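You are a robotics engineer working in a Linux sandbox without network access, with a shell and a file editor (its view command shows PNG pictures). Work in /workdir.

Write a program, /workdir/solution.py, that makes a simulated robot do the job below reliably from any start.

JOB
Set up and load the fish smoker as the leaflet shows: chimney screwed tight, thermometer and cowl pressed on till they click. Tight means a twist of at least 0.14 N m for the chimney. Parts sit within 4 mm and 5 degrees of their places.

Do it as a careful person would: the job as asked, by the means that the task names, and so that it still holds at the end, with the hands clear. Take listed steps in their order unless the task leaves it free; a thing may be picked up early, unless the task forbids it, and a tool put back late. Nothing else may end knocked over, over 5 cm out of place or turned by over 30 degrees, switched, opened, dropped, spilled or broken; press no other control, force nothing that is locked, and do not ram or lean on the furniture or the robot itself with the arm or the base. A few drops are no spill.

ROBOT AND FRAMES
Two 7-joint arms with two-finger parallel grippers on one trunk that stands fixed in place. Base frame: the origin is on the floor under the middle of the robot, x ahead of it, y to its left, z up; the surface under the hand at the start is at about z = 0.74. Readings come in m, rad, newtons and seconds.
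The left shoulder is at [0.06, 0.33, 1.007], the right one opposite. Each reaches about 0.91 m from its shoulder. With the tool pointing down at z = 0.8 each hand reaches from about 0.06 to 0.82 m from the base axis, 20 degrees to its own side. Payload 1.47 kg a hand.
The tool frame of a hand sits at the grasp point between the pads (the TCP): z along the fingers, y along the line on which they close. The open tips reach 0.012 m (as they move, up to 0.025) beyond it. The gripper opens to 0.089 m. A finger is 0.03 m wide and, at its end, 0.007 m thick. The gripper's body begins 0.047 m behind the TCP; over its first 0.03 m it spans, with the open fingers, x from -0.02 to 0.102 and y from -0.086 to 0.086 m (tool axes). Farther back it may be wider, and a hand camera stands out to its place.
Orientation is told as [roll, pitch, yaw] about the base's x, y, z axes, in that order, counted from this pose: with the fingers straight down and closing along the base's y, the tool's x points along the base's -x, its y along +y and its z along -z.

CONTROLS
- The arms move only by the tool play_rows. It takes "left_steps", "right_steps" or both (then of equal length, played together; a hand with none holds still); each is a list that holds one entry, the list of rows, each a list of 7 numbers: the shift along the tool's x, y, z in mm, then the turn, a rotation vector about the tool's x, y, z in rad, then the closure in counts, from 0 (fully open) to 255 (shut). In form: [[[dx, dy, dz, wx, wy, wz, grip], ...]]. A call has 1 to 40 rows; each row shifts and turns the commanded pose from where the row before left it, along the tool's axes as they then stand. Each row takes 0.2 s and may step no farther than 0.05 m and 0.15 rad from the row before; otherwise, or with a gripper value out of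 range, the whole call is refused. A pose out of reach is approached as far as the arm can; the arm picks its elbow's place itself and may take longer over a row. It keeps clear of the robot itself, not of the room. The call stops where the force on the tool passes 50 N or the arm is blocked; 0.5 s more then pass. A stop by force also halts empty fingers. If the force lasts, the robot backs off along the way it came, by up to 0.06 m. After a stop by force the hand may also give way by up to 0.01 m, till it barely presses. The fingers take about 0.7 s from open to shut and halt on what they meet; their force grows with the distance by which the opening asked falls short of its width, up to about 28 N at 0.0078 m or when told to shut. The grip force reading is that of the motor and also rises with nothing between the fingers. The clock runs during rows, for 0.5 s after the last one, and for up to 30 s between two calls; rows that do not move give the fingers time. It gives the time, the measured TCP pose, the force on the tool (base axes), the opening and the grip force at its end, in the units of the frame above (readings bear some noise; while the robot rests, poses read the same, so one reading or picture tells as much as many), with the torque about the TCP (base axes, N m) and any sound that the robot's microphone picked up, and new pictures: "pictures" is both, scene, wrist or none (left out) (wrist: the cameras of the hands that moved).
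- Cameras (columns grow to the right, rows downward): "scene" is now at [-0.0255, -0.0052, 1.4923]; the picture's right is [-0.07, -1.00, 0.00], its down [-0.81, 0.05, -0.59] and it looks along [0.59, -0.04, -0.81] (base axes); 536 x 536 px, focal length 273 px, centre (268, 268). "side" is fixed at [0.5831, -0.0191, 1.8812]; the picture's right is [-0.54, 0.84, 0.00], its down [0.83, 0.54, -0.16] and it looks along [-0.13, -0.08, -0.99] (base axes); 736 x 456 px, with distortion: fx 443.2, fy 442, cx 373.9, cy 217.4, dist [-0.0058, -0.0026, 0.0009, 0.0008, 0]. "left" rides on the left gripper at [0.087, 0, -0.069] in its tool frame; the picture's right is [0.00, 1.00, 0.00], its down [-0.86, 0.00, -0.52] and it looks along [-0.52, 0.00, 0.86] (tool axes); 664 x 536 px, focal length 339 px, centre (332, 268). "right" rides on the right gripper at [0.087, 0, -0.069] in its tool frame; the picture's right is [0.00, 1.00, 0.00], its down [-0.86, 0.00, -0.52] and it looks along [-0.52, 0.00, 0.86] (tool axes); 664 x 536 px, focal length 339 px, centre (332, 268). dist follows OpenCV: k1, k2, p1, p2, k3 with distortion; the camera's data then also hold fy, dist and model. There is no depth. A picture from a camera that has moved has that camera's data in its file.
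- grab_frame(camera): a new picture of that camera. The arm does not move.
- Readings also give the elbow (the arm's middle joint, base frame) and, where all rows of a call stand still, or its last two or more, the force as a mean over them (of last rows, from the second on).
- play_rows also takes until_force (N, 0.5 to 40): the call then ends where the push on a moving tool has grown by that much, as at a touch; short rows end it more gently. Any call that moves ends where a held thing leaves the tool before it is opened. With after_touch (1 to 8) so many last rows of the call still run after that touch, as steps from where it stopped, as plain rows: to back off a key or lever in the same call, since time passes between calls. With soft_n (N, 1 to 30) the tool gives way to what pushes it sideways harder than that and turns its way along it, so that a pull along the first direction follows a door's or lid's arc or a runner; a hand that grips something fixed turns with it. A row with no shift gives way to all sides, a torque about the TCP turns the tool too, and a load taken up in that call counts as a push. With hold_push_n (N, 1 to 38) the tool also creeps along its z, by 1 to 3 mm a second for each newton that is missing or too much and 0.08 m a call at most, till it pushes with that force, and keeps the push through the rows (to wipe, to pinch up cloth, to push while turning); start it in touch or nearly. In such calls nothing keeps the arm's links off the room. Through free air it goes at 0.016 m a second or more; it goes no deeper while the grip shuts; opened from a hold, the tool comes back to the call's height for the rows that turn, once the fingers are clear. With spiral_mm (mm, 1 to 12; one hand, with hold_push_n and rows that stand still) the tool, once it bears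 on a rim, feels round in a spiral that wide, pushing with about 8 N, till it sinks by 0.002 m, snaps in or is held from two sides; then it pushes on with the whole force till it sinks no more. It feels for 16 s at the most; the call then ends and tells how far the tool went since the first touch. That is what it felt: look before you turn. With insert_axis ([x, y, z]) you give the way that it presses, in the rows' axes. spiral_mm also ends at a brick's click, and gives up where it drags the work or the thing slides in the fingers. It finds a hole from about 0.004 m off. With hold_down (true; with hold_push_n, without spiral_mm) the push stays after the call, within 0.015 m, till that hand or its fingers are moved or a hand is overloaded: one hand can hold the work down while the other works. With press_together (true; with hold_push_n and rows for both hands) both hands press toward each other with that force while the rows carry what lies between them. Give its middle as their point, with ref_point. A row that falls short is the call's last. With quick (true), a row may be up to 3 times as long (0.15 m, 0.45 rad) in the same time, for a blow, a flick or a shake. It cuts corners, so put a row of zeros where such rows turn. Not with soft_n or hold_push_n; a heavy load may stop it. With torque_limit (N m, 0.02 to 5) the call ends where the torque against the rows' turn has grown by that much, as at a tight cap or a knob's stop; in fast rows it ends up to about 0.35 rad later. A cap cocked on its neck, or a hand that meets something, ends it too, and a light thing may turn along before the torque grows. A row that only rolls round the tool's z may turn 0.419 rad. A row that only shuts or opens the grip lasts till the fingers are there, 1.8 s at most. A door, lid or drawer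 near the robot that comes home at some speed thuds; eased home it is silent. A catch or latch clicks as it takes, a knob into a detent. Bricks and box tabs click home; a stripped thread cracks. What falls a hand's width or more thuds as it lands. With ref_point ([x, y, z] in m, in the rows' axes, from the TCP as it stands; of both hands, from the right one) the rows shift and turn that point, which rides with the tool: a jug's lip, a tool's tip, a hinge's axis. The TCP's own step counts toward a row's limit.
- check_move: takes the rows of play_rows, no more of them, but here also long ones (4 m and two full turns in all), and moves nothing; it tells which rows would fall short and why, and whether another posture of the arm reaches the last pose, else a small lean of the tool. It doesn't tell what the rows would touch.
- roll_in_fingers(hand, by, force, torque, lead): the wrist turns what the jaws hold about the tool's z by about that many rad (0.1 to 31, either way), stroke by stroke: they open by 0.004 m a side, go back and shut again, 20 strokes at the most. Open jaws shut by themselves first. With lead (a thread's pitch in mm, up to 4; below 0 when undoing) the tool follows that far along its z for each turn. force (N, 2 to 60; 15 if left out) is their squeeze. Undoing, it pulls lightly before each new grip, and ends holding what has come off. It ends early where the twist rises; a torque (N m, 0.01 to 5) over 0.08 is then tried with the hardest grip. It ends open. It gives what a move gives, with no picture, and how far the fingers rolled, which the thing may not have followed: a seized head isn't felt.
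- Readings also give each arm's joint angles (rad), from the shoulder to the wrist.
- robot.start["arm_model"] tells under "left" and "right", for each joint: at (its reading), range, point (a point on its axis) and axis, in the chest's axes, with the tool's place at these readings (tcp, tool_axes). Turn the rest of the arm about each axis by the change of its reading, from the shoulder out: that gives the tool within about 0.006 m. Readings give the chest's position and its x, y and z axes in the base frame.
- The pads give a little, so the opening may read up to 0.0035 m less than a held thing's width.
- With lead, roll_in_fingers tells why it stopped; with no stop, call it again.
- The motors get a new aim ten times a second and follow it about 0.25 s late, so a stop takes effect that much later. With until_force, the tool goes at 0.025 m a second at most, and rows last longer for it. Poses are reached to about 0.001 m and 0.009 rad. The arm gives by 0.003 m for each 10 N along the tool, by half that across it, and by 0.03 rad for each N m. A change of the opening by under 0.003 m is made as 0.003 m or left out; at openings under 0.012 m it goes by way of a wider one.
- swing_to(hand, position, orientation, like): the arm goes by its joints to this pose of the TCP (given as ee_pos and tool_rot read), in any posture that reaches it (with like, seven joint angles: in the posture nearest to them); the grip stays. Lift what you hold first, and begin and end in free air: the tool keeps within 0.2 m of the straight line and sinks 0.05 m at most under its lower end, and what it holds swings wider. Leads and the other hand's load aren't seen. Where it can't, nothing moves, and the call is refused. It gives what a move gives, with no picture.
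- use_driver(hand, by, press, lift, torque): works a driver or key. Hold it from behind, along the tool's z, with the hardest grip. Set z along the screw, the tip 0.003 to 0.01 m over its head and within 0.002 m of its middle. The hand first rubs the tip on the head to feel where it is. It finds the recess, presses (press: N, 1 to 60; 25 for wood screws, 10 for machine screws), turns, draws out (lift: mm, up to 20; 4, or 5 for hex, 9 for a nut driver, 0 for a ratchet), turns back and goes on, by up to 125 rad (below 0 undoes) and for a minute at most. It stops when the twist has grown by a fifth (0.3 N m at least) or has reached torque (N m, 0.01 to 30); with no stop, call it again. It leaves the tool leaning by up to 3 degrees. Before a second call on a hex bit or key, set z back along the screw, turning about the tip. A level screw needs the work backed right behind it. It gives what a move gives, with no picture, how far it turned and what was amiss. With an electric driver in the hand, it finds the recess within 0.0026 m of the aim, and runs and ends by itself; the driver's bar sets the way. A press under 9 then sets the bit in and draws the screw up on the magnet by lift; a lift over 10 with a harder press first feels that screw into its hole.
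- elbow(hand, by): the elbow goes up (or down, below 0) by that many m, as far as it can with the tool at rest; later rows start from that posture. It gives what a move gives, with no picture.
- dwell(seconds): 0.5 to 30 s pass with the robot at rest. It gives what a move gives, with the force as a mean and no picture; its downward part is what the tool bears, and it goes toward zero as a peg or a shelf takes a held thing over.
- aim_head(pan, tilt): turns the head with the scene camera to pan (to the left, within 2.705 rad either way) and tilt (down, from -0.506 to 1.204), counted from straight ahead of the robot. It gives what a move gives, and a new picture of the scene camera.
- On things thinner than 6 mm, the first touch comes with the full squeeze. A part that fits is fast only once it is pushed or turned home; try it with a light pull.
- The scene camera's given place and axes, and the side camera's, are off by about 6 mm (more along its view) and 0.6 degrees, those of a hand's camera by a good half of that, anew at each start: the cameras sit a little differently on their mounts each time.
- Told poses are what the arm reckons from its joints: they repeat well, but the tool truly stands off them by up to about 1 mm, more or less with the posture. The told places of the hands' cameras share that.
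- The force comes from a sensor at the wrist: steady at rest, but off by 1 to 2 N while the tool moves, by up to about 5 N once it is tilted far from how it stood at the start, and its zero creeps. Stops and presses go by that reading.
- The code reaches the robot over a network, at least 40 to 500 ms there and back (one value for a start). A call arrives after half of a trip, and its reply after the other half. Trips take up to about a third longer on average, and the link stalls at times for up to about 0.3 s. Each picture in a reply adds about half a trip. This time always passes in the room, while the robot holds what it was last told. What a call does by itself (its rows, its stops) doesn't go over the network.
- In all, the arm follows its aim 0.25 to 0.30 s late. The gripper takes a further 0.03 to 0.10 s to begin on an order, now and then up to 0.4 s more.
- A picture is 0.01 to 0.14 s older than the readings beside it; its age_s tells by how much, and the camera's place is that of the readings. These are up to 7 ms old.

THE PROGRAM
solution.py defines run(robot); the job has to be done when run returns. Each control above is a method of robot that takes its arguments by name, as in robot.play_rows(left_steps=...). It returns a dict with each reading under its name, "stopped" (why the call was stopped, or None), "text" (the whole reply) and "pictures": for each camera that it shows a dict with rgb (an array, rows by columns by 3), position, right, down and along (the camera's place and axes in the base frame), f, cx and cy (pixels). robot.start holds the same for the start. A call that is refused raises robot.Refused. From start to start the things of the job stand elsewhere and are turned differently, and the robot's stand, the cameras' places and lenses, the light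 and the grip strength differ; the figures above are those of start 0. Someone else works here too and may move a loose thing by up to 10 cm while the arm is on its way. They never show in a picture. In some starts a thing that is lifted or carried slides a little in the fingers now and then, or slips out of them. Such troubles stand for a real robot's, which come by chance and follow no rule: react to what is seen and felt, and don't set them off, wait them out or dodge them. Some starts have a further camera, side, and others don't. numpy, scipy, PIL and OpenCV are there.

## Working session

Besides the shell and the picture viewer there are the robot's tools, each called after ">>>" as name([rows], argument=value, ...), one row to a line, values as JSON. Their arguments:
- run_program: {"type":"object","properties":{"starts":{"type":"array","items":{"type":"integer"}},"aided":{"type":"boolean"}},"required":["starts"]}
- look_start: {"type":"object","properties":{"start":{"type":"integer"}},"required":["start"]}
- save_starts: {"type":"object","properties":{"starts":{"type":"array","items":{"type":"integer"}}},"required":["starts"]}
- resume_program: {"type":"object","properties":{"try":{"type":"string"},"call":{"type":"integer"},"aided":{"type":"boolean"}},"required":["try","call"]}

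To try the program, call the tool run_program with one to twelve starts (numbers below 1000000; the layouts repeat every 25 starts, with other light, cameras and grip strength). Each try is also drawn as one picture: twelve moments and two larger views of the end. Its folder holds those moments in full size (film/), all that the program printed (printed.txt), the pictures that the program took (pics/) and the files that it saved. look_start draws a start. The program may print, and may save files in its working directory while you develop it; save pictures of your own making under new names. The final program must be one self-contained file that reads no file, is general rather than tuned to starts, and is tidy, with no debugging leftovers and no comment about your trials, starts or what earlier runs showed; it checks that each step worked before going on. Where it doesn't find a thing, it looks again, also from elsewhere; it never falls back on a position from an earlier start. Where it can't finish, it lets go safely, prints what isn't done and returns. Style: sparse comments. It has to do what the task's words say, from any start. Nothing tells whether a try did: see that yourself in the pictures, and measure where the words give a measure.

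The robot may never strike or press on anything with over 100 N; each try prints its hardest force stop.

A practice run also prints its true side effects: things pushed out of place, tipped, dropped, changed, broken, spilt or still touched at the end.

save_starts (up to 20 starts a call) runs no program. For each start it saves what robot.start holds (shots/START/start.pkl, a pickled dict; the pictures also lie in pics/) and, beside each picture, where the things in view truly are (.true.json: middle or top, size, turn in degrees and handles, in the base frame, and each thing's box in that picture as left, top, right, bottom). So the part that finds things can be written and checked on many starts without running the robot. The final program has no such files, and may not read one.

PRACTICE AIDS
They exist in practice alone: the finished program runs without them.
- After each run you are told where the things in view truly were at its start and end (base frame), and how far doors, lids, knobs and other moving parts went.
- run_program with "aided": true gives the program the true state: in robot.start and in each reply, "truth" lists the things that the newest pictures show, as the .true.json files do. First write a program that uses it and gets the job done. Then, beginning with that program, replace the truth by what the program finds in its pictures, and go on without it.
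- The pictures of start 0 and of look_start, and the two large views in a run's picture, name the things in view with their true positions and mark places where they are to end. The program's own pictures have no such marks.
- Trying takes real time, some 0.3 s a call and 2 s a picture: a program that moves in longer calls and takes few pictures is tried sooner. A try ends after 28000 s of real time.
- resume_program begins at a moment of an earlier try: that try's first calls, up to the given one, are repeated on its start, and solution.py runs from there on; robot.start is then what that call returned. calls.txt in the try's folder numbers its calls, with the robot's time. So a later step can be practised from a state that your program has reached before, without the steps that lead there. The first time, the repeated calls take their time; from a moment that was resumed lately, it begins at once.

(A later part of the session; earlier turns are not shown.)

```bash
cd /workdir && ls -la . src dev && cat mk.sh && wc -l src/*.py dev/*.py && cat src/00_head.py src/20_see.py
```

```text
.:
total 96
drwxr-xr-x  8 agent agent  4096 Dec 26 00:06 .
drwxr-xr-x 22 root  root   4096 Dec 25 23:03 ..
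drwxr-xr-x  2 agent agent  4096 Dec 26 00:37 dev
-rwxr-xr-x  1 agent agent   268 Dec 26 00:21 mk.sh
drwxr-xr-x  3 agent agent  4096 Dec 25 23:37 pics
drwxr-xr-x 40 agent agent  4096 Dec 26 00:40 runs
drwxr-xr-x 30 agent agent  4096 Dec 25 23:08 shots
-rw-r--r--  1 agent agent   275 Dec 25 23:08 show.py
-rw-r--r--  1 agent agent 50196 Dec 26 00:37 solution.py
drwxr-xr-x  2 agent agent  4096 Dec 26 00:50 src
drwxr-xr-x  3 agent agent  4096 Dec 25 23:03 start0

dev:
total 132
drwxr-xr-x 2 agent agent 4096 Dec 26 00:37 .
drwxr-xr-x 8 agent agent 4096 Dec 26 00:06 ..
-rw-r--r-- 1 agent agent  256 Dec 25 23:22 C10r.npy
-rw-r--r-- 1 agent agent  256 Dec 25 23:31 C23l.npy
-rw-r--r-- 1 agent agent  256 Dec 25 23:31 C23r.npy
-rw-r--r-- 1 agent agent 2507 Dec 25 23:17 ba.py
-rw-r--r-- 1 agent agent 1612 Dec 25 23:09 base.py
-rw-r--r-- 1 agent agent  818 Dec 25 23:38 c1.py
-rw-r--r-- 1 agent agent  432 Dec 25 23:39 c2.py
-rw-r--r-- 1 agent agent  630 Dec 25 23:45 c3.py
-rw-r--r-- 1 agent agent 4676 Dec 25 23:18 cal10r.pkl
-rw-r--r-- 1 agent agent 5215 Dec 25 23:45 d.py
-rw-r--r-- 1 agent agent 4441 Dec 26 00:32 dbg.py
-rw-r--r-- 1 agent agent  443 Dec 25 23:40 fingerP.pkl
-rw-r--r-- 1 agent agent  932 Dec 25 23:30 m_box.py
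-rw-r--r-- 1 agent agent  463 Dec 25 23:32 m_fin.py
-rw-r--r-- 1 agent agent  602 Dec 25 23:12 mont.py
-rw-r--r-- 1 agent agent  794 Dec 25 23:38 mount23.pkl
-rw-r--r-- 1 agent agent  676 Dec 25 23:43 s23.py
-rw-r--r-- 1 agent agent 1398 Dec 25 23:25 survey.py
-rw-r--r-- 1 agent agent 1082 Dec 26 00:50 t1.py
-rw-r--r-- 1 agent agent  679 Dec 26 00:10 t2.py
-rw-r--r-- 1 agent agent  335 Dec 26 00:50 t3.py
-rw-r--r-- 1 agent agent 7882 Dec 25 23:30 vis.py
-rw-r--r-- 1 agent agent 4501 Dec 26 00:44 world.py
-rw-r--r-- 1 agent agent 1246 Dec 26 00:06 x1.py
-rw-r--r-- 1 agent agent  735 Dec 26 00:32 x2.py
-rw-r--r-- 1 agent agent  660 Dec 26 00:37 x3.py

src:
total 76
drwxr-xr-x 2 agent agent  4096 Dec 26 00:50 .
drwxr-xr-x 8 agent agent  4096 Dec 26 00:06 ..
-rw-r--r-- 1 agent agent  2149 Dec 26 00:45 00_head.py
-rw-r--r-- 1 agent agent 10469 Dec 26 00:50 20_see.py
-rw-r--r-- 1 agent agent  6509 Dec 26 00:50 25_search.py
-rw-r--r-- 1 agent agent  3572 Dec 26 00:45 30_gripper.py
-rw-r--r-- 1 agent agent  6135 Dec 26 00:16 35_arm.py
-rw-r--r-- 1 agent agent  7598 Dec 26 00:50 40_parts.py
-rw-r--r-- 1 agent agent  2196 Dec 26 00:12 60_plan.py
-rw-r--r-- 1 agent agent  1441 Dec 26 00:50 65_find.py
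-rw-r--r-- 1 agent agent  6774 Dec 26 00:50 70_job.py
-rw-r--r-- 1 agent agent  5449 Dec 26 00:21 80_work.py
#!/bin/bash
# mk.sh [extra dev files] ; CK=path embeds a checkpoint
cat /workdir/src/*.py "$@" > /workdir/solution.py
if [ -n "$CK" ]; then echo "CK='$(base64 -w0 $CK)'" >> /workdir/solution.py; fi
python -c "import ast;ast.parse(open('/workdir/solution.py').read())"
   88 src/00_head.py
  216 src/20_see.py
  148 src/25_search.py
   70 src/30_gripper.py
  131 src/35_arm.py
  134 src/40_parts.py
   48 src/60_plan.py
   28 src/65_find.py
  118 src/70_job.py
  133 src/80_work.py
   50 dev/ba.py
   30 dev/base.py
   15 dev/c1.py
    6 dev/c2.py
    9 dev/c3.py
   92 dev/d.py
   73 dev/dbg.py
   16 dev/m_box.py
   10 dev/m_fin.py
   13 dev/mont.py
   12 dev/s23.py
   28 dev/survey.py
   17 dev/t1.py
   12 dev/t2.py
    7 dev/t3.py
  127 dev/vis.py
   75 dev/world.py
   15 dev/x1.py
   13 dev/x2.py
   13 dev/x3.py
 1747 total
"""Sets up and loads the fish smoker. Lengths are in mm, poses are 4 x 4 matrices in the base frame."""
import functools
import itertools
from operator import itemgetter

import cv2
import numpy as np
from numpy.linalg import inv, norm
from scipy.optimize import linear_sum_assignment
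from scipy.spatial.transform import Rotation

X, Y, Z = np.eye(3)
DOWN = np.diag([-1.0, 1.0, -1.0])
TABLE = 740.0
rad, first = np.radians, itemgetter(0)


class Trouble(Exception):
    """A step did not work and may be tried again."""


class Missing(Trouble):
    def __init__(self, part):
        super().__init__(f"the {part.name} is not where it was")
        self.part = part


# ---------------------------------------------------------------- poses

def pose(p=(0, 0, 0), turn=(0, 0, 0)):
    T = np.eye(4)
    T[:3, :3] = turn if np.ndim(turn) == 2 else Rotation.from_rotvec(turn).as_matrix()
    T[:3, 3] = p
    return T


def flat(x, y, z, yaw=0.0):
    return pose((x, y, z), Z * yaw)


def apply(T, points):
    return np.asarray(points, float) @ T[:3, :3].T + T[:3, 3]


def shifted(T, by):
    return pose(by) @ T


def rotvec(R):
    return Rotation.from_matrix(R[..., :3, :3]).as_rotvec()


def unit(v):
    return np.asarray(v, float) / (norm(v, axis=-1, keepdims=True) + 1e-12)


def angle(a, b):
    return float(np.arccos(np.clip(unit(a) @ unit(b), -1, 1)))


def wrap(a):
    return (a + np.pi) % (2 * np.pi) - np.pi


def yaw_of(T):
    return float(np.arctan2(T[1, 0], T[0, 0]))


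def frame(p, z, y):
    """Pose at p with the given z axis and a y axis as near to y as can be."""
    z = unit(z)
    x = unit(np.cross(y, z))
    return pose(p, np.array([x, np.cross(z, x), z]).T)


def along(p, z):
    return frame(p, z, Y if abs(unit(z)[1]) < 0.9 else X)


def tool(p, yaw, lean=0.0):
    """Tool pose with the camera on the side that yaw points to; lean > 0 points the fingers that way."""
    return flat(*p, yaw + np.pi) @ pose(turn=Y * lean) @ pose(turn=DOWN)


def tip_reach(opening):
    """How far the finger tips stand beyond the TCP; they swing on 55 mm links."""
    return np.sqrt(55.0 ** 2 - (opening / 2 - 9.0) ** 2) - 30.0



# ---------------------------------------------------------------- shapes

def line(a, b, gap=5.0):
    """Edge samples: rows of a point and a direction."""
    a, b = np.array(a, float), np.array(b, float)
    n = max(2, int(norm(b - a) / gap))
    return np.c_[a + np.outer((np.arange(n) + 0.5) / n, b - a), np.tile(unit(b - a), (n, 1))]


def oblong(a, b, z, corner=0.0, gap=5.0, at=(0, 0)):
    sides = [line((corner - a, s * b, z), (a - corner, s * b, z), gap) for s in (1, -1)]
    sides += [line((s * a, corner - b, z), (s * a, b - corner, z), gap) for s in (1, -1)]
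    return np.vstack(sides) + [*at, 0, 0, 0, 0]


def uprights(a, b, low, high, gap=5.0):
    return mirrored(line((a, b, low), (a, b, high), gap))


def ring(r, z, n=24, at=(0, 0)):
    a = np.arange(n) * 2 * np.pi / n
    return np.c_[at[0] + r * np.cos(a), at[1] + r * np.sin(a), np.full(n, z), -np.sin(a), np.cos(a), np.zeros(n)]


def mirrored(edges):
    return np.vstack([edges * [x, y, 1, x, y, 1] for x in (1, -1) for y in (1, -1)])


def block(a, b, low, high, at=(0, 0)):
    return [[at[0] - a, at[1] - b, low], [at[0] + a, at[1] + b, high]]


def walls(a, b, thick, low, high):
    return ([block(a, thick / 2, low, high, (0, s * (b - thick / 2))) for s in (1, -1)]
            + [block(thick / 2, b, low, high, (s * (a - thick / 2), 0)) for s in (1, -1)])


class Shape:
    """Sharp edges to look for, blocks that fill the body, and marks at which a colour shows."""

    def __init__(self, edges, blocks, colour=None, marks=()):
        self.edges, self.colour, self.marks = np.vstack(edges), colour, np.array(marks, float)
        self.blocks = np.array(blocks, float)
        self.bounds = self.blocks[:, 0].min(0), self.blocks[:, 1].max(0)

    def skin(self):
        """Points on the edges of the blocks, as balls without size."""
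        points = np.vstack([grid(*[np.linspace(a, b, 2 + int((b - a) / 30)) for a, b in box.T]) for box in self.blocks])
        return np.c_[points, np.zeros(len(points))]

    def outline(self, eye):
        return self.edges

    def hides(self, points, eye):
        way = (eye - points + 1e-9)[:, None]
        t = [(side - points[:, None]) / way for side in (self.blocks[:, 0] + 0.4, self.blocks[:, 1] - 0.4)]
        enter, leave = np.minimum(*t).max(2), np.maximum(*t).min(2)
        return ((leave > enter) & (leave > 0) & (enter < 1)).any(1)

    def distance(self, points):
        out = np.maximum(self.blocks[:, 0] - points[..., None, :], points[..., None, :] - self.blocks[:, 1])
        return (norm(np.maximum(out, 0), axis=-1) + np.minimum(out.max(-1), 0)).min(-1)


class Round(Shape):
    """A turned part: stacked cylinders (radius, low, high) and circular edges (radius, height)."""

    def __init__(self, stack, rings, colour, marks):
        super().__init__([ring(r, z, int(8 + 1.3 * r)) for r, z in rings], [block(r, r, *z) for r, *z in stack], colour, marks)
        self.stack = np.array(stack, float)
        self.flanks = np.vstack([line((r, 0, low), (r, 0, high), 3) for r, low, high in stack if high - low > 3])

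    def skin(self):
        points = np.vstack([ring(r, z, 16)[:, :3] for r, *ends in self.stack for z in ends])
        return np.c_[points, np.zeros(len(points))]

    def outline(self, eye):
        r, z = self.flanks[:, 0], self.flanks[:, 2]
        spread = np.arccos(np.minimum(r / (norm(eye[:2]) + 1e-9), 1))
        sides = [np.arctan2(eye[1], eye[0]) + s * spread for s in (1, -1)]
        return np.vstack([self.edges] + [np.c_[r * np.cos(a), r * np.sin(a), z, self.flanks[:, 3:]] for a in sides])

    def hides(self, points, eye):
        steps = np.arange(1, 50, 1.5)[:, None]
        return (self.distance(points[:, None] + unit(eye - points)[:, None] * steps) < -0.3).any(1)

    def distance(self, points):
        r, z = norm(points[..., :2], axis=-1)[..., None], points[..., 2:]
        side, end = r - self.stack[:, 0], np.maximum(self.stack[:, 1] - z, z - self.stack[:, 2])
        return (np.hypot(np.maximum(side, 0), np.maximum(end, 0)) + np.minimum(np.maximum(side, end), 0)).min(-1)


# ---------------------------------------------------------------- pictures

def sample(image, pixels):
    flat_list = np.ascontiguousarray(pixels.reshape(len(pixels), -1, 2), np.float32)
    values = cv2.remap(image, flat_list, None, cv2.INTER_LINEAR, borderMode=cv2.BORDER_REPLICATE)
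    return values.reshape(pixels.shape[:-1] + image.shape[2:])


class View:
    """A picture, the camera's pose, the pixels that the gripper leaves free, and what it held (shape, pose)."""

    def __init__(self, picture, T, free=None, loads=()):
        self.rgb, self.T, self.f, self.loads = picture["rgb"], T, picture["f"], loads
        self.centre = np.array([picture["cx"], picture["cy"]]) - 0.5
        self.smooth = cv2.GaussianBlur(self.rgb.astype(np.float32), (0, 0), 0.7)
        self.free = np.ones(self.rgb.shape[:2], np.uint8) if free is None else free.copy()
        self.free[:4] = self.free[-4:] = self.free[:, :4] = self.free[:, -4:] = 0
        self.edge_maps = functools.cache(lambda tolerance: edge_maps(self.smooth, tolerance) * self.free)

    @property
    def eye(self):
        return self.T[:3, 3]

    def project(self, points):
        local = apply(inv(self.T), points)
        return np.clip(local[..., :2] / np.maximum(local[..., 2:], 1e-3), -9, 9) * self.f + self.centre

    def sees(self, pixels):
        return sample(self.free, pixels) > 0

    def trace(self, shape, T, others=()):
        """The shape's visible edge samples: points, pixels and normals in the picture."""
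        eye = apply(inv(T), self.eye)
        edges = shape.outline(eye)
        points = apply(T, edges[:, :3])
        pixels = self.project(points)
        tangent = self.project(apply(T, edges[:, :3] + edges[:, 3:])) - pixels
        seen = self.sees(pixels) & (norm(np.cross(edges[:, 3:], unit(eye - edges[:, :3])), axis=1) > 0.25)
        seen[seen] = ~shape.hides(edges[seen, :3], eye)
        for other, U in [*others, *[load for load in self.loads if load[0] is not shape]]:
            seen[seen] = ~other.hides(apply(inv(U), points[seen]), apply(inv(U), self.eye))
        return edges[seen, :3], pixels[seen], unit(tangent[seen, ::-1] * [-1, 1])

    def contrast(self, pixels, normals, reach):
        """Edge strength across each sample, in half pixels from -reach to reach."""
        across = np.arange(-reach - 0.5, reach + 0.6, 0.5)[:, None, None] * normals[:, None, None]
        aside = np.array([-2.0, -1, 0, 1, 2])[:, None] * (normals[:, ::-1] * [-1, 1])[:, None, None]
        strip = sample(self.smooth, pixels[:, None, None] + across + aside)
        profile = strip.mean(2)
        slant = norm(strip[:, 1:-1, 3] - strip[:, 1:-1, 1], axis=2) / 2
        return np.maximum(norm(profile[:, 2:] - profile[:, :-2], axis=2) - slant, 0) / np.sqrt(3)

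    def slopes(self, T, points, normals):
        """Pixels that the samples move along their normals for each mm and degree that the shape moves."""
        to_camera = inv(self.T) @ T
        local = apply(to_camera, points)
        rate = np.c_[normals, -np.sum(normals * local[:, :2], 1) / local[:, 2]] * self.f / local[:, 2:]
        rate = rate @ to_camera[:3, :3]
        return np.c_[rate, np.cross(points, rate) * rad(1)]


def nudged(T, step):
    return T @ pose(step[:3], rad(step[3:]))


def gather(views, shape, T, pivot, reach, others):
    slopes, strength = [np.zeros((0, 6))], [np.zeros((0, 4 * reach + 1))]
    for view in views:
        points, pixels, normals = view.trace(shape, T @ inv(pivot), others)
        if len(points):
            slopes.append(view.slopes(T, apply(inv(pivot), points), normals))
            strength.append(view.contrast(pixels, normals, reach))
    return np.vstack(slopes), np.vstack(strength)


def peaks(strength, width):
    """Offset in pixels and weight of the edge nearest to each sample."""
    offsets = (np.arange(strength.shape[1]) - strength.shape[1] // 2)[1:-1] / 2
    a, b, c = strength[:, :-2], strength[:, 1:-1], strength[:, 2:]
    merit = ((b >= a) & (b > c)) * b / (b + 5) * np.exp(-0.5 * (offsets / width) ** 2)
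    at = np.arange(len(b)), merit.argmax(1)
    return offsets[at[1]] + 0.25 * (a - c)[at] / np.minimum((a - 2 * b + c)[at], -1e-6), merit[at]


def search(slopes, strength, spread):
    """The step within the spread that lays most samples on edges."""
    rng = np.random.default_rng(0)
    merit, middle = (strength / (strength + 6)).astype(np.float32), strength.shape[1] // 2
    rows = np.arange(len(merit)) * merit.shape[1]
    steps = rng.uniform(-1, 1, (2500, 6)) * spread
    steps[0] = 0
    for blur, keep, scatter in ((3, 40, 0.22), (2, 25, 0.12), (1, 12, 0.06), (0.5, 5, 0.03), (0.5, 1, 0)):
        soft = cv2.GaussianBlur(merit, (15, 1), blur).ravel()
        at = np.clip(np.rint(2 * steps @ slopes.T) + middle, 0, 2 * middle).astype(int)
        best = steps[np.argsort(-soft[rows + at].sum(1))[:keep]]
        steps = np.vstack([best, np.repeat(best, 30, 0) + rng.normal(0, scatter, (30 * keep, 6)) * spread])
        steps = np.clip(steps, -1.2 * spread, 1.2 * spread)
    return best[0]


def fit(views, shape, T, spread, others=(), pivot=np.eye(4)):
    """Lays the shape's edges on those in the pictures. The spread tells how far the guess may be off, in mm
    and degrees along the axes of the pivot. Gives the pose and the share of the edges that were found."""
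    spread, start = np.array(spread, float), T @ pivot
    slopes, _ = gather(views, shape, start, pivot, 1, others)
    if len(slopes) < 12:
        return T, 0.0
    reach = int(np.clip(np.percentile(norm(slopes * spread, axis=1), 90) * 1.3 + 2, 3, 45))
    slopes, strength = gather(views, shape, start, pivot, reach, others)
    some = slice(None, None, 1 + len(slopes) // 700)
    total = search(slopes[some], strength[some], spread)
    for width in (1.6, 1.2, 0.9, 0.9):
        slopes, strength = gather(views, shape, nudged(start, total), pivot, 4, others)
        if len(slopes) < 12:
            return T, 0.0
        offsets, merit = peaks(strength, width)
        step, stiff = np.zeros(6), 0.1 / (spread + 1e-4) ** 2
        for _ in range(4):
            weighted = slopes.T * merit / (1 + ((offsets - slopes @ step) / 0.6) ** 2)
            step = np.linalg.solve(weighted @ slopes + np.diag(stiff), weighted @ offsets - stiff * total)
        total = total + step
    return nudged(start, total) @ inv(pivot), float(merit.mean())
```

```bash
cd /workdir && cat src/25_search.py src/30_gripper.py src/35_arm.py
```

```text
# ---------------------------------------------------------------- searching

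BINS = 12


def edge_maps(smooth, tolerance):
    """For each direction, how near a clean edge of that direction is to each pixel."""
    gx, gy = [cv2.Sobel(smooth, -1, *d) / 4 for d in ((1, 0), (0, 1))]
    xx, xy, yy = [cv2.GaussianBlur(cv2.transform(g, np.full((1, 3), 1 / 3)), (0, 0), 0.8)
                  for g in (gx * gx, gx * gy, gy * gy)]
    strength, twice = np.hypot(xx - yy, 2 * xy) ** 0.5, np.arctan2(2 * xy, xx - yy)
    strength = strength ** 2 / (strength ** 2 + 50)
    disc = cv2.getStructuringElement(cv2.MORPH_ELLIPSE, (2 * (tolerance // 2) + 1,) * 2)
    maps = np.array([cv2.GaussianBlur(cv2.dilate(strength * np.maximum(np.cos(twice - a), 0) ** 4, disc), (0, 0),
                                      0.4 * tolerance) for a in np.arange(BINS, dtype=np.float32) * 2 * np.pi / BINS])
    return maps - maps.mean(0)


def bins(normals):
    return np.rint(np.arctan2(normals[:, 1], normals[:, 0]) / np.pi * BINS).astype(int) % BINS


def directions(n):
    z, a = 1 - (2 * np.arange(n) + 1) / n, np.arange(n) * np.pi * (3 - 5 ** 0.5)
    return np.c_[np.sqrt(1 - z * z) * np.cos(a), np.sqrt(1 - z * z) * np.sin(a), z]


def grid(*axes):
    return np.stack(np.meshgrid(*axes, indexing="ij"), -1).reshape(-1, len(axes))


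def summits(scores, keep, apart):
    """Row and column of the highest places that lie well apart."""
    scores, found = scores.astype(np.float32), []
    for _ in range(keep):
        found.append(np.unravel_index(scores.argmax(), scores.shape))
        cv2.circle(scores, (int(found[-1][1]), int(found[-1][0])), int(apart), -9, -1)
    return found


class Atlas:
    """The pictures redrawn as seen from straight above, on any level."""
    CELL, RIM = 3.0, 100

    def __init__(self, views):
        self.views, self.layers = views, {}
        self.fine = np.dstack(np.meshgrid(np.arange(180, 930, self.CELL / 2), np.arange(-720, 560, self.CELL / 2)))
        self.places = self.fine[::2, ::2]

    def layer(self, z, colour=None):
        """The share of a colour, or the edge maps, with an empty rim all round."""
        z = round(z / 8) * 8
        if (z, colour) not in self.layers:
            total, count = 0, 0.3
            for view in self.views:
                pixels = view.project(np.dstack([self.fine, np.full(self.fine.shape[:2], z)]))
                image, seen = sample(view.smooth, pixels), view.sees(pixels)
                total, count = total + (colour(image)[None] if colour else edge_maps(image, 3)) * seen, count + seen
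            self.layers[z, colour] = np.pad((total / count)[:, ::2, ::2].astype(np.float32), [(0, 0)] + [(self.RIM,) * 2] * 2)
        return self.layers[z, colour]

    def guess_upright(self, shape, z, keep):
        """The likeliest poses of a part that stands on the given level."""
        edges = shape.edges[np.abs(shape.edges[:, 5]) < 0.1]
        edges = edges[~shape.hides(edges[:, :3], 500 * Z)]
        edges = edges[::1 + len(edges) // 110]
        rows, columns = self.places.shape[:2]

        def total(T, points, colour, kinds):
            cells = np.rint(apply(T, points)[:, :2] / self.CELL).astype(int) + self.RIM
            return sum(self.layer(z + up, colour)[k, y:y + rows, x:x + columns]
                       for (x, y), up, k in zip(cells, points[:, 2], kinds)) / len(points)

        best, yaws = np.full((rows, columns), -9.0), np.zeros((rows, columns))
        for yaw in np.arange(-np.pi, np.pi, min(0.1, 4 / norm(edges[:, :2], axis=1).max())):
            T = flat(0, 0, 0, yaw)
            score = total(T, edges[:, :3], None, bins(apply(T, np.cross(edges[:, 3:], Z))))
            if shape.colour:
                score += 0.15 * total(T, shape.marks, shape.colour, itertools.repeat(0))
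            yaws[score > best], best = yaw, np.maximum(best, score)
        return [flat(*self.places[at], z, yaws[at]) for at in summits(best, keep, 7)]

    def blobs(self, colour, z, allowed, keep):
        """Places of small patches of a colour."""
        image = self.layer(z, colour)[0, self.RIM:-self.RIM, self.RIM:-self.RIM]
        patch = (cv2.GaussianBlur(image, (0, 0), 3) - cv2.GaussianBlur(image, (0, 0), 8.5)) * allowed
        return [np.r_[self.places[at], z] for at in summits(patch, keep, 9) if patch[at] > max(0.1, 0.6 * patch.max())]


def tint(views, colour, points):
    """How much of the colour shows at the points."""
    shares = [colour(sample(view.smooth, pixels))[view.sees(pixels)] for view in views for pixels in [view.project(points)]]
    return float(np.concatenate([*shares, [0]]).mean())


def ramp(value, low, high):
    return np.clip((value - low) / (high - low), 0, 1)


def colourless(rgb):
    return ramp(np.abs(rgb[..., 0] - rgb[..., 2]) / (rgb[..., 1] + 30), 0.3, 0.15)


def black(rgb):
    return colourless(rgb) * ramp(rgb[..., 1], 100, 60)


def steel(rgb):
    return colourless(rgb) * ramp(rgb[..., 1], 60, 100)


def brass(rgb):
    return ramp((rgb[..., 1] - rgb[..., 2]) / (rgb[..., 0] + 10), 0.3, 0.45)


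def wood(rgb):
    return ramp((rgb[..., 0] - rgb[..., 2]) / (rgb[..., 0] + 10), 0.12, 0.28)


def orange(rgb):
    return ramp((rgb[..., 0] - rgb[..., 1]) / (rgb[..., 0] + 10), 0.1, 0.25)


def guess_round(views, shape, centre, reach, keep):
    """The likeliest poses of a turned part near the centre."""
    axes = np.vstack([Z, -Z, directions(130)])
    shifts = grid(*[np.arange(-(r // 3), r // 3 + 1) * 3.0 for r in reach])
    scores, count = np.zeros((len(axes), len(shifts))), np.zeros((len(axes), 1))
    poses = [along(centre, axis) for axis in axes]
    for view in views:
        if not view.sees(view.project(centre[None]))[0]:
            continue
        scale = view.f / norm(view.eye - centre)
        maps = view.edge_maps(int(np.ceil(2 * scale)))
        moves = view.project(centre + shifts) - view.project(centre)
        for i, T in enumerate(poses):
            _, pixels, normals = view.trace(shape, T)
            at = np.clip(np.rint(pixels[:, None] + moves).astype(int), 0, np.array(maps.shape[:0:-1]) - 1)
            scores[i] += maps[bins(normals)[:, None], at[..., 1], at[..., 0]].sum(0)
            count[i] += len(pixels)
    scores /= np.sqrt((count + 1) * (count.mean() + 1))
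    found = []
    for i in np.argsort(-scores.max(1)):
        if len(found) < keep and all(angle(axes[i], T[:3, 2]) > rad(25) for T in found):
            found.append(shifted(poses[i], shifts[scores[i].argmax()]))
    return found


# ---------------------------------------------------------------- the gripper

MOUNT = frame((86.7, 0, -69.4), (-0.5166, 0, 0.8562), (-0.8562, 0, -0.5166))
FINGER_EDGES = np.vstack([
    line((11, 54.85, 8), (11, 54.87, -5), 1.4), line((11, 55.9, -9), (11, 55.97, -27), 1.5),
    line((15.54, 47, 10.93), (15.54, 51.5, 10.93), 0.7), line((11, 44.35, 11.64), (-9, 44.38, 11.64), 1.5),
    line((-14.36, 44.34, 6), (-14.36, 44.34, -23), 1.5), line((12.2, 65.24, -39.8), (12.2, 62.08, -36.6), 0.55)])
FINGERS = Shape([FINGER_EDGES, FINGER_EDGES * [1, -1, 1, 1, -1, 1]], [block(1, 1, -200, -199)])


def find_mount(pictures):
    """Where the camera truly sits on the gripper, from the outline of the open fingers."""
    view = View({**pictures[0], "rgb": np.max([p["rgb"] for p in pictures], axis=0)}, MOUNT)
    T, _ = fit([view], FINGERS, np.eye(4), [6, 6, 15, 1, 1, 1], pivot=MOUNT)
    T, found = fit([view], FINGERS, T, [1.5] * 6, pivot=MOUNT)
    return inv(T) @ MOUNT, found


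def gripper_balls(opening):
    """Balls (x, y, z, radius) that fill the gripper and the wrist."""
    y, z = opening / 2, tip_reach(opening)
    elbow = np.array([np.interp(opening, (5, 36, 89), v) for v in ((47, 60, 78), (-40, -50, -68))])
    heel = np.array([y + 27, z - 60])
    finger = [(x, y + 4, z - 4, 4) for x in (-12.5, -6, 0, 6, 12.5)]
    finger += [(x, y + 5.5, z - back, 5.5) for x in (-11, 0, 11) for back in (12, 20, 28, 36)]
    finger += [(x, *at, 8) for x in (-8, 8) for at in ((y + 11, z - 48), heel, (heel + elbow) / 2, elbow)]
    body = [(0, side, -72, 24) for side in (-28, 0, 28)] + [(4, side, -100, 32) for side in (-24, 24)]
    body += [(0, 0, -back, r) for back, r in ((135, 46), (170, 42), (205, 45), (247, 56))]
    body += [(-44, side, -back, 17) for side in (-8, 8) for back in (98, 116)] + [(93, 0, -86, 24), (62, 0, -110, 16)]
    return np.vstack([finger, np.array(finger) * [1, -1, 1, 1], body])


class Balls(Shape):
    def __init__(self, balls):
        self.balls = balls
        self.bounds = (balls[:, :3] - balls[:, 3:]).min(0), (balls[:, :3] + balls[:, 3:]).max(0)

    def hides(self, points, eye):
        way = (eye - points)[:, None]
        out = self.balls[:, :3] - points[:, None]
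        t = np.clip((out * way).sum(2) / (way * way).sum(2), 0, 1)
        return (norm(out - t[..., None] * way, axis=2) < self.balls[:, 3] + 1).any(1)

    def distance(self, points):
        return (norm(points[..., None, :] - self.balls[:, :3], axis=-1) - self.balls[:, 3]).min(-1)


def free_pixels(picture, mount, opening):
    free = np.ones(picture["rgb"].shape[:2], np.uint8)
    balls = gripper_balls(opening)[:50]
    for (x, y, z), r in zip(apply(inv(mount), balls[:, :3]), balls[:, 3]):
        if z > 2 * r:
            middle = (int(picture["cx"] + picture["f"] * x / z), int(picture["cy"] + picture["f"] * y / z))
            cv2.circle(free, middle, int(picture["f"] * (r + 1.5) / z), 0, -1)
    free[-36:] = 0
    return free


def clearance(poses, balls, things):
    """For each pose, how far the balls stay from the table and the things (shape, pose)."""
    poses = np.array(poses).reshape(-1, 4, 4)
    points = np.einsum("nij,bj->nbi", poses[:, :3, :3], balls[:, :3]) + poses[:, None, :3, 3]
    room = points[..., 2] - TABLE
    for shape, T in things:
        local = apply(inv(T), points)
        near = norm(np.maximum(np.maximum(shape.bounds[0] - local, local - shape.bounds[1]), 0), axis=2) < balls[:, 3] + 25
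        room[near] = np.minimum(room[near], shape.distance(local[near]))
    return (room - balls[:, 3]).min(1)

# ---------------------------------------------------------------- arms

class Chain:
    """Kinematics of one arm, for many poses at a time."""
    HOME = np.array([0, -0.2, 0, 2.0, 0, 1.3, 0])

    def __init__(self, model, chest):
        self.at = np.array(model["at"])
        self.limits = np.array(model["range"])
        self.axes = unit(np.array(model["axis"]) @ chest[:3, :3].T)
        self.points = apply(chest, np.array(model["point"]) * 1000)
        self.tcp = chest @ frame(np.array(model["tcp"]) * 1000, model["tool_axes"][2], model["tool_axes"][1])
        self.shoulder = self.points[0]

    def forward(self, q):
        R, t = np.tile(np.eye(3), (len(q), 1, 1)), np.zeros((len(q), 3))
        axes, points = [], []
        for a, p, d in zip(self.axes, self.points, (q - self.at).T):
            axes.append(R @ a)
            points.append(R @ p + t)
            K = np.cross(np.eye(3), a)
            R = R @ (np.eye(3) + np.sin(d)[:, None, None] * K + (1 - np.cos(d))[:, None, None] * (K @ K))
            t = points[-1] - R @ p
        return R @ self.tcp[:3, :3], R @ self.tcp[:3, 3] + t, np.stack(axes, 1), np.stack(points, 1)

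    def solve(self, poses):
        """Joint angles with the elbow up, and a cost that is infinite out of reach."""
        poses = np.array(poses).reshape(-1, 4, 4)
        q = np.tile(self.HOME, (len(poses), 1))
        out = poses[:, :3, 3] - 250 * poses[:, :3, 2] - self.shoulder
        q[:, 0] = np.arctan2(out[:, 1], out[:, 0]) * self.axes[0, 2]
        R = self.forward(q)[0]
        twist = Rotation.from_matrix(R.transpose(0, 2, 1) @ poses[:, :3, :3]).as_quat()
        q[:, 6] = wrap(2 * np.arctan2(twist[:, 2], twist[:, 3])) * np.sign(self.axes[6] @ self.tcp[:3, 2])
        free = [0, 1, 3, 4, 5, 6]
        for _ in range(30):
            R, p, axes, points = self.forward(q)
            miss = np.c_[(poses[:, :3, 3] - p) / 300, rotvec(poses[:, :3, :3] @ R.transpose(0, 2, 1))]
            J = np.concatenate([np.cross(axes, p[:, None] - points) / 300, axes], 2)[:, free]
            step = np.linalg.solve(J @ J.transpose(0, 2, 1) + 1e-3 * np.eye(6), J @ miss[..., None])[..., 0]
            q[:, free] += step * np.minimum(1, 0.4 / (norm(step, axis=1, keepdims=True) + 1e-9))
            q[:, 3] = np.maximum(q[:, 3], 0.45)
        q[:, 6] = wrap(q[:, 6])
        room = np.minimum(q - self.limits[:, 0], self.limits[:, 1] - q).min(1)
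        cost = (10 * np.maximum(1.2 - q[:, 3], 0) ** 2 + 3 * np.maximum(0.8 - room, 0)
                + 3 * np.maximum(0.55 - q[:, 5], 0) + 0.5 * np.maximum(np.abs(q[:, 4]) - 0.9, 0))
        bad = (norm(miss, axis=1) > 0.003) | (q[:, 3] < 0.56) | (room < 0.25) | (q[:, 5] < 0.08)
        return q, np.where(bad, np.inf, cost)


class Hand:
    def __init__(self, robot, state, name):
        self.robot, self.state, self.name = robot, state, name
        chest = pose(np.array(state["chest position"]) * 1000, np.array(state["chest axes"]).T)
        self.chain = Chain(state["arm_model"][name], chest)
        self.side = 1 if name == "left" else -1
        self.rest = tool((300, self.side * 440, 1080), 0)
        self.grip, self.mount, self.load = 0, MOUNT, None

    def read(self, what):
        return np.array(self.state[f"{self.name}_{what}"])

    @property
    def pose(self):
        return pose(self.read("ee_pos") * 1000, Rotation.from_euler("xyz", self.read("tool_rot")).as_matrix() @ DOWN)

    @property
    def opening(self):
        return float(self.read("opening")) * 1000

    def call(self, control, **arguments):
        self.state.update(getattr(self.robot, control)(**arguments))
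        return self.state["stopped"]

    def rows(self, goals, step=40.0, spin=0.14):
        rows, T = [], self.pose
        for goal in goals:
            way, turn = goal[:3, 3] - T[:3, 3], rotvec(inv(T) @ goal)
            n = int(max(1, np.ceil(norm(way) / step), np.ceil(norm(turn) / spin)))
            for i in range(n):
                R = (T @ pose(turn=turn * i / n))[:3, :3]
                rows.append([*map(float, R.T @ way / n), *map(float, turn / n), self.grip])
            T = goal
        return rows

    def still(self, n):
        return [[0, 0, 0, 0, 0, 0, self.grip] for _ in range(n)]

    def play(self, rows, **how):
        for i in range(0, len(rows), 40):
            if self.call("play_rows", pictures="none", **{self.name + "_steps": [rows[i:i + 40]]}, **how):
                return self.state["stopped"]

    def move(self, *goals, step=40.0):
        stopped = self.play(self.rows(goals, step) + self.still(2))
        if stopped or norm(self.pose[:3, 3] - goals[-1][:3, 3]) > 5:
            raise Trouble(f"the {self.name} hand was held up: {stopped or 'out of reach'}")

    def feel(self, goal, force, step):
        """Goes toward the goal till it touches something; gives the way that is left."""
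        self.play(self.rows([goal], step) + self.still(1), until_force=force)
        return norm(goal[:3, 3] - self.pose[:3, 3])

    def open(self, width):
        self.grip = int(np.clip((88.9 - width) / 0.35, 0, 255))
        self.play(self.still(3))

    def shut(self):
        self.grip = 255
        self.play(self.still(4))

    def swing(self, T):
        self.call("swing_to", hand=self.name, position=(T[:3, 3] / 1000).tolist(), like=self.chain.solve(T)[0][0].tolist(),
                  orientation=Rotation.from_matrix(T[:3, :3] @ DOWN).as_euler("xyz").tolist())

    def twisted(self):
        """Whether the arm has drifted from the posture that the plans count on."""
        q = np.array([self.read("joint angles"), self.chain.solve(self.pose)[0][0]])
        elbows = self.chain.forward(q)[3][:, 3]
        return norm(elbows[0] - elbows[1]) > 110 or abs(q[0, 6] - q[1, 6]) > 1.5

    def picture(self):
        return self.robot.grab_frame(camera=self.name)["pictures"][self.name], self.pose

    def view(self, picture, T):
        loads = [(self.load.shape, self.load.pose)] if self.load else []
        return View(picture, T @ self.mount, free_pixels(picture, self.mount, self.opening), loads)

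    def look(self):
        return self.view(*self.picture())
```

```bash
cd /workdir && cat src/40_parts.py src/60_plan.py
```

```text
# ---------------------------------------------------------------- the parts

def corners(a, b):
    return [(x * a, y * b) for x in (1, -1) for y in (1, -1)]


def rod_shape(fish):
    ends = [line((0, y, z), (1.8, y, z), 0.45) for y, z in ((66.9, 3.7), (66.9, -3.8), (10.4, 24.6), (10.8, 3.9))]
    ends += [line((2.2, 57.5, 3.7), (2.2, 66, 3.7), 1.6), line((2.2, 12, 3.7), (2.2, 19, 3.7), 2.3)]
    return Shape([oblong(2.85, 10.4, 24.6, 1, 2), uprights(2.85, 10.4, 6, 22, 3), mirrored(np.vstack(ends)),
                  *[oblong(5.2, 1.1, 4.6, 0.4, 1.2, (0, y)) for y in (55, -55)]],
                 [block(2.3, 67, -3.9, 3.8), block(2.9, 10.6, 0, 24.8), *fish,
                  *[block(5.3, 1.15, -4.8, 4.7, (0, y)) for y in (55, -55)]])


BOX = Shape([oblong(119, 79, 54.7, 2), oblong(107, 67, 45, 2, 8),
             *[oblong(30.3, 35.3, 14.7, 1, 4, (x, 0)) for x in (31, -31)],
             mirrored(np.vstack([line((63, 36, 37.4), (75, 36, 37.4), 3), line((62, 37, 37.4), (62, 50, 37.4), 3),
                                 line((65, 56.2, 47), (80, 56.2, 47), 3), line((81, 40, 47), (81, 55, 47), 3)]))],
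            [*walls(119, 79, 3, 0, 54.7), *walls(119, 79, 12, 0, 45), block(119, 79, 0, 7),
             *[block(9.5, 10.1, 0, 37.4, at) for at in corners(71.5, 46.1)]])
PAN = Shape([oblong(24.8, 29.7, 22, 4, 3), oblong(23.8, 28.7, 22, 4, 3), oblong(24.8, 29.7, 0.5, 4, 6)],
            [block(24.8, 29.7, 0, 22)], wood, grid((-15, 0, 15), (-20, 0, 20), [20]))
PLATE = Shape([oblong(74.8, 49.7, 8.4, 3, 4), oblong(19.8, 2.85, 25.5, 0.5, 2), uprights(19.8, 2.85, 8, 25, 3)],
              [block(74.8, 49.7, 0, 3), *walls(74.8, 49.7, 1, 0, 8.4), block(19.8, 2.85, 0, 25.5)])
SLOTS = (-80, -48, -16, 16, 48, 80)
NOTCH = np.vstack([line((4.75, 58.3, 110), (4.75, 63, 110), 2), line((3.25, 58.3, 99), (3.25, 58.3, 106), 2),
                   line((0, 58.3, 99), (3, 58.3, 99)), line((5, 58.3, 110), (16, 58.3, 110))])
CHAMBER = Shape([oblong(113, 73, 135, 1, 4), oblong(110, 70, 135, 1, 8), oblong(110, 70, 0, 1, 5),
                 uprights(113, 73, 12, 133, 8), uprights(110, 70, 2, 85, 5),
                 *[mirrored(NOTCH) + [x, 0, 0, 0, 0, 0] for x in SLOTS]],
                [*walls(113, 73, 3, 0, 135), *[block(110, 2.35, 89, 99, (0, y)) for y in (60.65, -60.65)],
                 *[block(7.5, 29.5, 100, 114, (x, 0)) for x in (120.5, -120.5)]])
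SPRATS = rod_shape([block(8, 15, -80, 8, (0, y)) for y in (32, -32)])
SALMON = rod_shape([block(7, 13, -73, 7, (0, y)) for y in (34, -34)])
HOOKS = (np.arange(6) - 2.5) * 41
STAND = Shape([*[line((-124, y, 103.6), (124, y, 103.6)) for y in (58, 63, -58, -63)],
               oblong(141, 166, 12.3, 12, 8, (0, -85))],
              [*[block(124.6, 2.5, 84, 94, (0, y)) for y in (60.5, -60.5)],
               *[block(3, 6, 0, 98, at) for at in corners(121.6, 60.5)],
               *(np.array(walls(140, 165, 6, 0, 12.3)) - 85 * Y), block(140, 165, 0, 4, (0, -85))],
              black, grid(HOOKS, (-6, 6), [116]))
PORT, COLLAR = (-64, 0), (66, 0)
LID = Shape([oblong(115, 75, 8.6, 2), oblong(8.7, 34.5, 38.5, 2, 3), ring(8, 21, 20, PORT), ring(3.8, 20, 12, PORT),
             ring(13, 18, 30, COLLAR), ring(10.5, 18, 24, COLLAR)],
            [block(115, 75, 0, 8.6), block(8.7, 34.5, 24, 39), block(7, 7, 0, 21, PORT), block(10, 10, 0, 17, COLLAR)])
BOARD = Shape([oblong(100, 30, 12, 3), ring(9, 46, 20, (-68, 0))], [block(100, 30, 0, 12), block(9, 9, 0, 46, (-68, 0))],
              wood, grid(range(-92, 93, 23), (-23, 23), [12]))
CHIMNEY = Round([(16.8, -26, -10), (14, -10, 12), (18, 12, 16), (14, 16, 26)],
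                [(16.8, -26), (16.8, -10), (18, 12), (18, 16), (14, 26), (10, 26), (13.5, -26)],
                black, grid((-8, 8), (-8, 8), (-20, 0, 20)))
THERMOMETER = Round([(19, 8, 22), (2, -22, 8)], [(17.3, 8), (19, 10), (19, 22), (2, -22)],
                    steel, grid((-11, 0, 11), (-11, 0, 11), [15]))
COWL = Round([(18.7, -14.5, -2), (12, -2, 4), (21, 4, 7), (12, 7, 10), (4, 10, 13)],
             [(18.7, -14.5), (18.7, -2), (21, 4), (21, 7)], brass, grid((-11, 0, 11), (-11, 0, 11), (-8, 5)))


class Grip:
    """A tool pose in a part's frame. The pads' middle line meets the point `at`, `bite` from their tips."""

    def __init__(self, at, yaw, lean, width, bite, floor=-np.inf, cost=0.0):
        T = tool(at, rad(yaw), rad(lean))
        T[2, 3] = max(at[2], floor + bite * np.cos(rad(lean)) + 16 * abs(np.sin(rad(lean))))
        self.pose = T @ pose(Z * (bite - tip_reach(width)))
        self.width, self.cost = width, cost


class Held:
    """The grip that a hand has on its load."""

    def __init__(self, hand):
        self.pose, self.width = inv(hand.load.local), hand.opening


def grips(at, yaws, leans, *shape, cost=0.0, **limits):
    return [Grip(at, yaw, lean, *shape, cost=cost + abs(lean) / 60 + (lean < 0) / 2, **limits) for yaw in yaws for lean in leans]


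AROUND, LEANS = range(0, 360, 15), (0, 15, 25, 35, 45, 55, -15, -30)
PAN_GRIPS = (grips((0, 0, 17), (0, 180), LEANS[:3], 59.4, 6, floor=9.5)
             + grips((0, 0, 17), (90, 270), LEANS[:3], 49.6, 6, floor=9.5))
PLATE_GRIPS = grips((0, 0, 17), (0, 180), LEANS, 8, 9, floor=6)
CHAMBER_GRIPS = [g for y in (71.5, -71.5) for g in grips((0, y, 125), (0, 180), LEANS[:3], 3, 10, floor=114)]
ROD_GRIPS = grips((0, 0, 18), (90, 270), LEANS, 6, 7.5)
LID_GRIPS = grips((0, 0, 31), (90, 270), LEANS, 17.4, 12, floor=13)
CHIMNEY_GRIPS = grips((0, 0, 21), AROUND, (0,), 28, 4)
THERMOMETER_GRIPS = grips((0, 0, 15), AROUND, (0, 15, 30, 45, 60, -15, -30, -45), 38, 7)
COWL_GRIPS = grips((0, 0, 5.5), AROUND, (0, 15, 30, -15), 42, 10)
FROM_BELOW = [side * lean for side in (1, -1) for lean in range(60, 181, 15)]
CHIMNEY_HOLDS = [Grip((0, 0, -18), yaw, lean, 33.6, 10) for yaw in AROUND for lean in FROM_BELOW]
THERMOMETER_HOLDS = [Grip((0, 0, z), yaw, lean, 4, 9, cost=-z / 20) for yaw in AROUND for lean in FROM_BELOW for z in (-8, -14)]
COWL_HOLDS = [Grip((0, 0, -12), yaw, lean, 37.4, 7) for yaw in AROUND for lean in FROM_BELOW]


class Part:
    """A thing of the job. Its pose is kept relative to what carries it: a hand, another part, or the table."""

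    def __init__(self, name, shape, grips=(), holds=(), turns=2, floor=0, rise=0, slants=(0,),
                 spread=(8, 8, 3, 1, 1, 5)):
        self.name, self.shape, self.grips, self.holds = name, shape, grips, holds
        self.floor, self.spread = floor, spread
        self.round = isinstance(shape, Round)
        self.turns = [flat(0, 0, 0, 2 * np.pi * i / turns) for i in range(turns)]
        self.entries = [pose((x, 0, rise)) for x in slants]
        self.on = self.local = self.base = self.place = None

    @property
    def pose(self):
        return self.local if self.on is None else self.on.pose @ self.local

    @property
    def seat(self):
        return self.base.pose @ self.place

    def set(self, T, on):
        self.on, self.local = on, T if on is None else inv(on.pose) @ T

    def level(self):
        """Sets a seated part upright at its known height."""
        if self.base:
            self.base.level()
        self.set(flat(*self.pose[:2, 3], self.seat[2, 3] if self.base else TABLE, yaw_of(self.pose)), self.on)

    def balls(self, T):
        skin = self.shape.skin()
        return np.c_[apply(T, skin[:, :3]), skin[:, 3]]

    def misfit(self):
        """How far the part is from its seat, in mm and degrees."""
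        off = inv(self.seat) @ self.pose
        turn = angle(off[:3, 2], Z) if self.round else min(norm(rotvec(off @ T)) for T in self.turns)
        return norm(off[:3, 3]), np.degrees(turn)


# ---------------------------------------------------------------- planning

HOVER, CLEAR, NEAR, GAP, RELEASE = 65.0, 42.0, 15.0, 5.0, 3.0


def backed(poses, by):
    return poses @ pose(-Z * by)


def sweep(a, b, long_way, bend):
    """Poses from a to b, turning about the vertical the short or the long way, on a path bent aside."""
    whole = Rotation.from_matrix(b[:3, :3] @ a[:3, :3].T)
    spin = wrap(2 * np.arctan2(*whole.as_quat()[2:]))
    tilt = (Rotation.from_rotvec(-spin * Z) * whole).as_rotvec()
    spin -= long_way * np.copysign(2 * np.pi, spin)
    way = b[:3, 3] - a[:3, 3]
    n = 2 + int(max((norm(way) + 2 * norm(bend)) / 35, np.hypot(spin, norm(tilt)) / 0.135))
    return np.array([pose(a[:3, 3] + s * way + np.sin(np.pi * s) * bend, s * spin * Z) @ pose(turn=s * tilt)
                     @ pose(turn=a[:3, :3]) for s in np.linspace(0, 1, n)])


def route(chain, start, goal, balls, things):
    """The lowest clear way: straight up, across, straight down."""
    inward = unit((chain.shoulder - (start[:3, 3] + goal[:3, 3]) / 2) * [1, 1, 0])
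    for bend, long_way in itertools.product((0, 70, 150), (False, True)):
        for level in np.arange(min(start[2, 3], goal[2, 3]), 1200, 15):
            a, b = [shifted(T, Z * max(0, level - T[2, 3])) for T in (start, goal)]
            path = sweep(a, b, long_way, bend * inward)
            if clearance(path, balls, things).min() > 10:
                if np.isfinite(chain.solve(path[1:])[1]).all():
                    return [*path, goal]
                break
    return None


def rate(chain, poses, widths, things, back):
    """The cost of gripping or letting go at each pose, infinite where it is blocked or out of reach."""
    cost = np.zeros(len(poses))
    for width in set(widths):
        mine = np.array(widths) == width
        room = np.min([clearance(backed(poses[mine], by), gripper_balls(width), things) for by in (0, 15, 30, back)], 0)
        cost[mine] = np.where(room > 0, 5 / (np.maximum(room, 0) + 1.5), np.inf)
    free = np.isfinite(cost)
    if free.any():
        cost[free] += chain.solve(np.vstack([poses[free], backed(poses[free], back)]))[1].reshape(2, -1).mean(0)
    return cost
```

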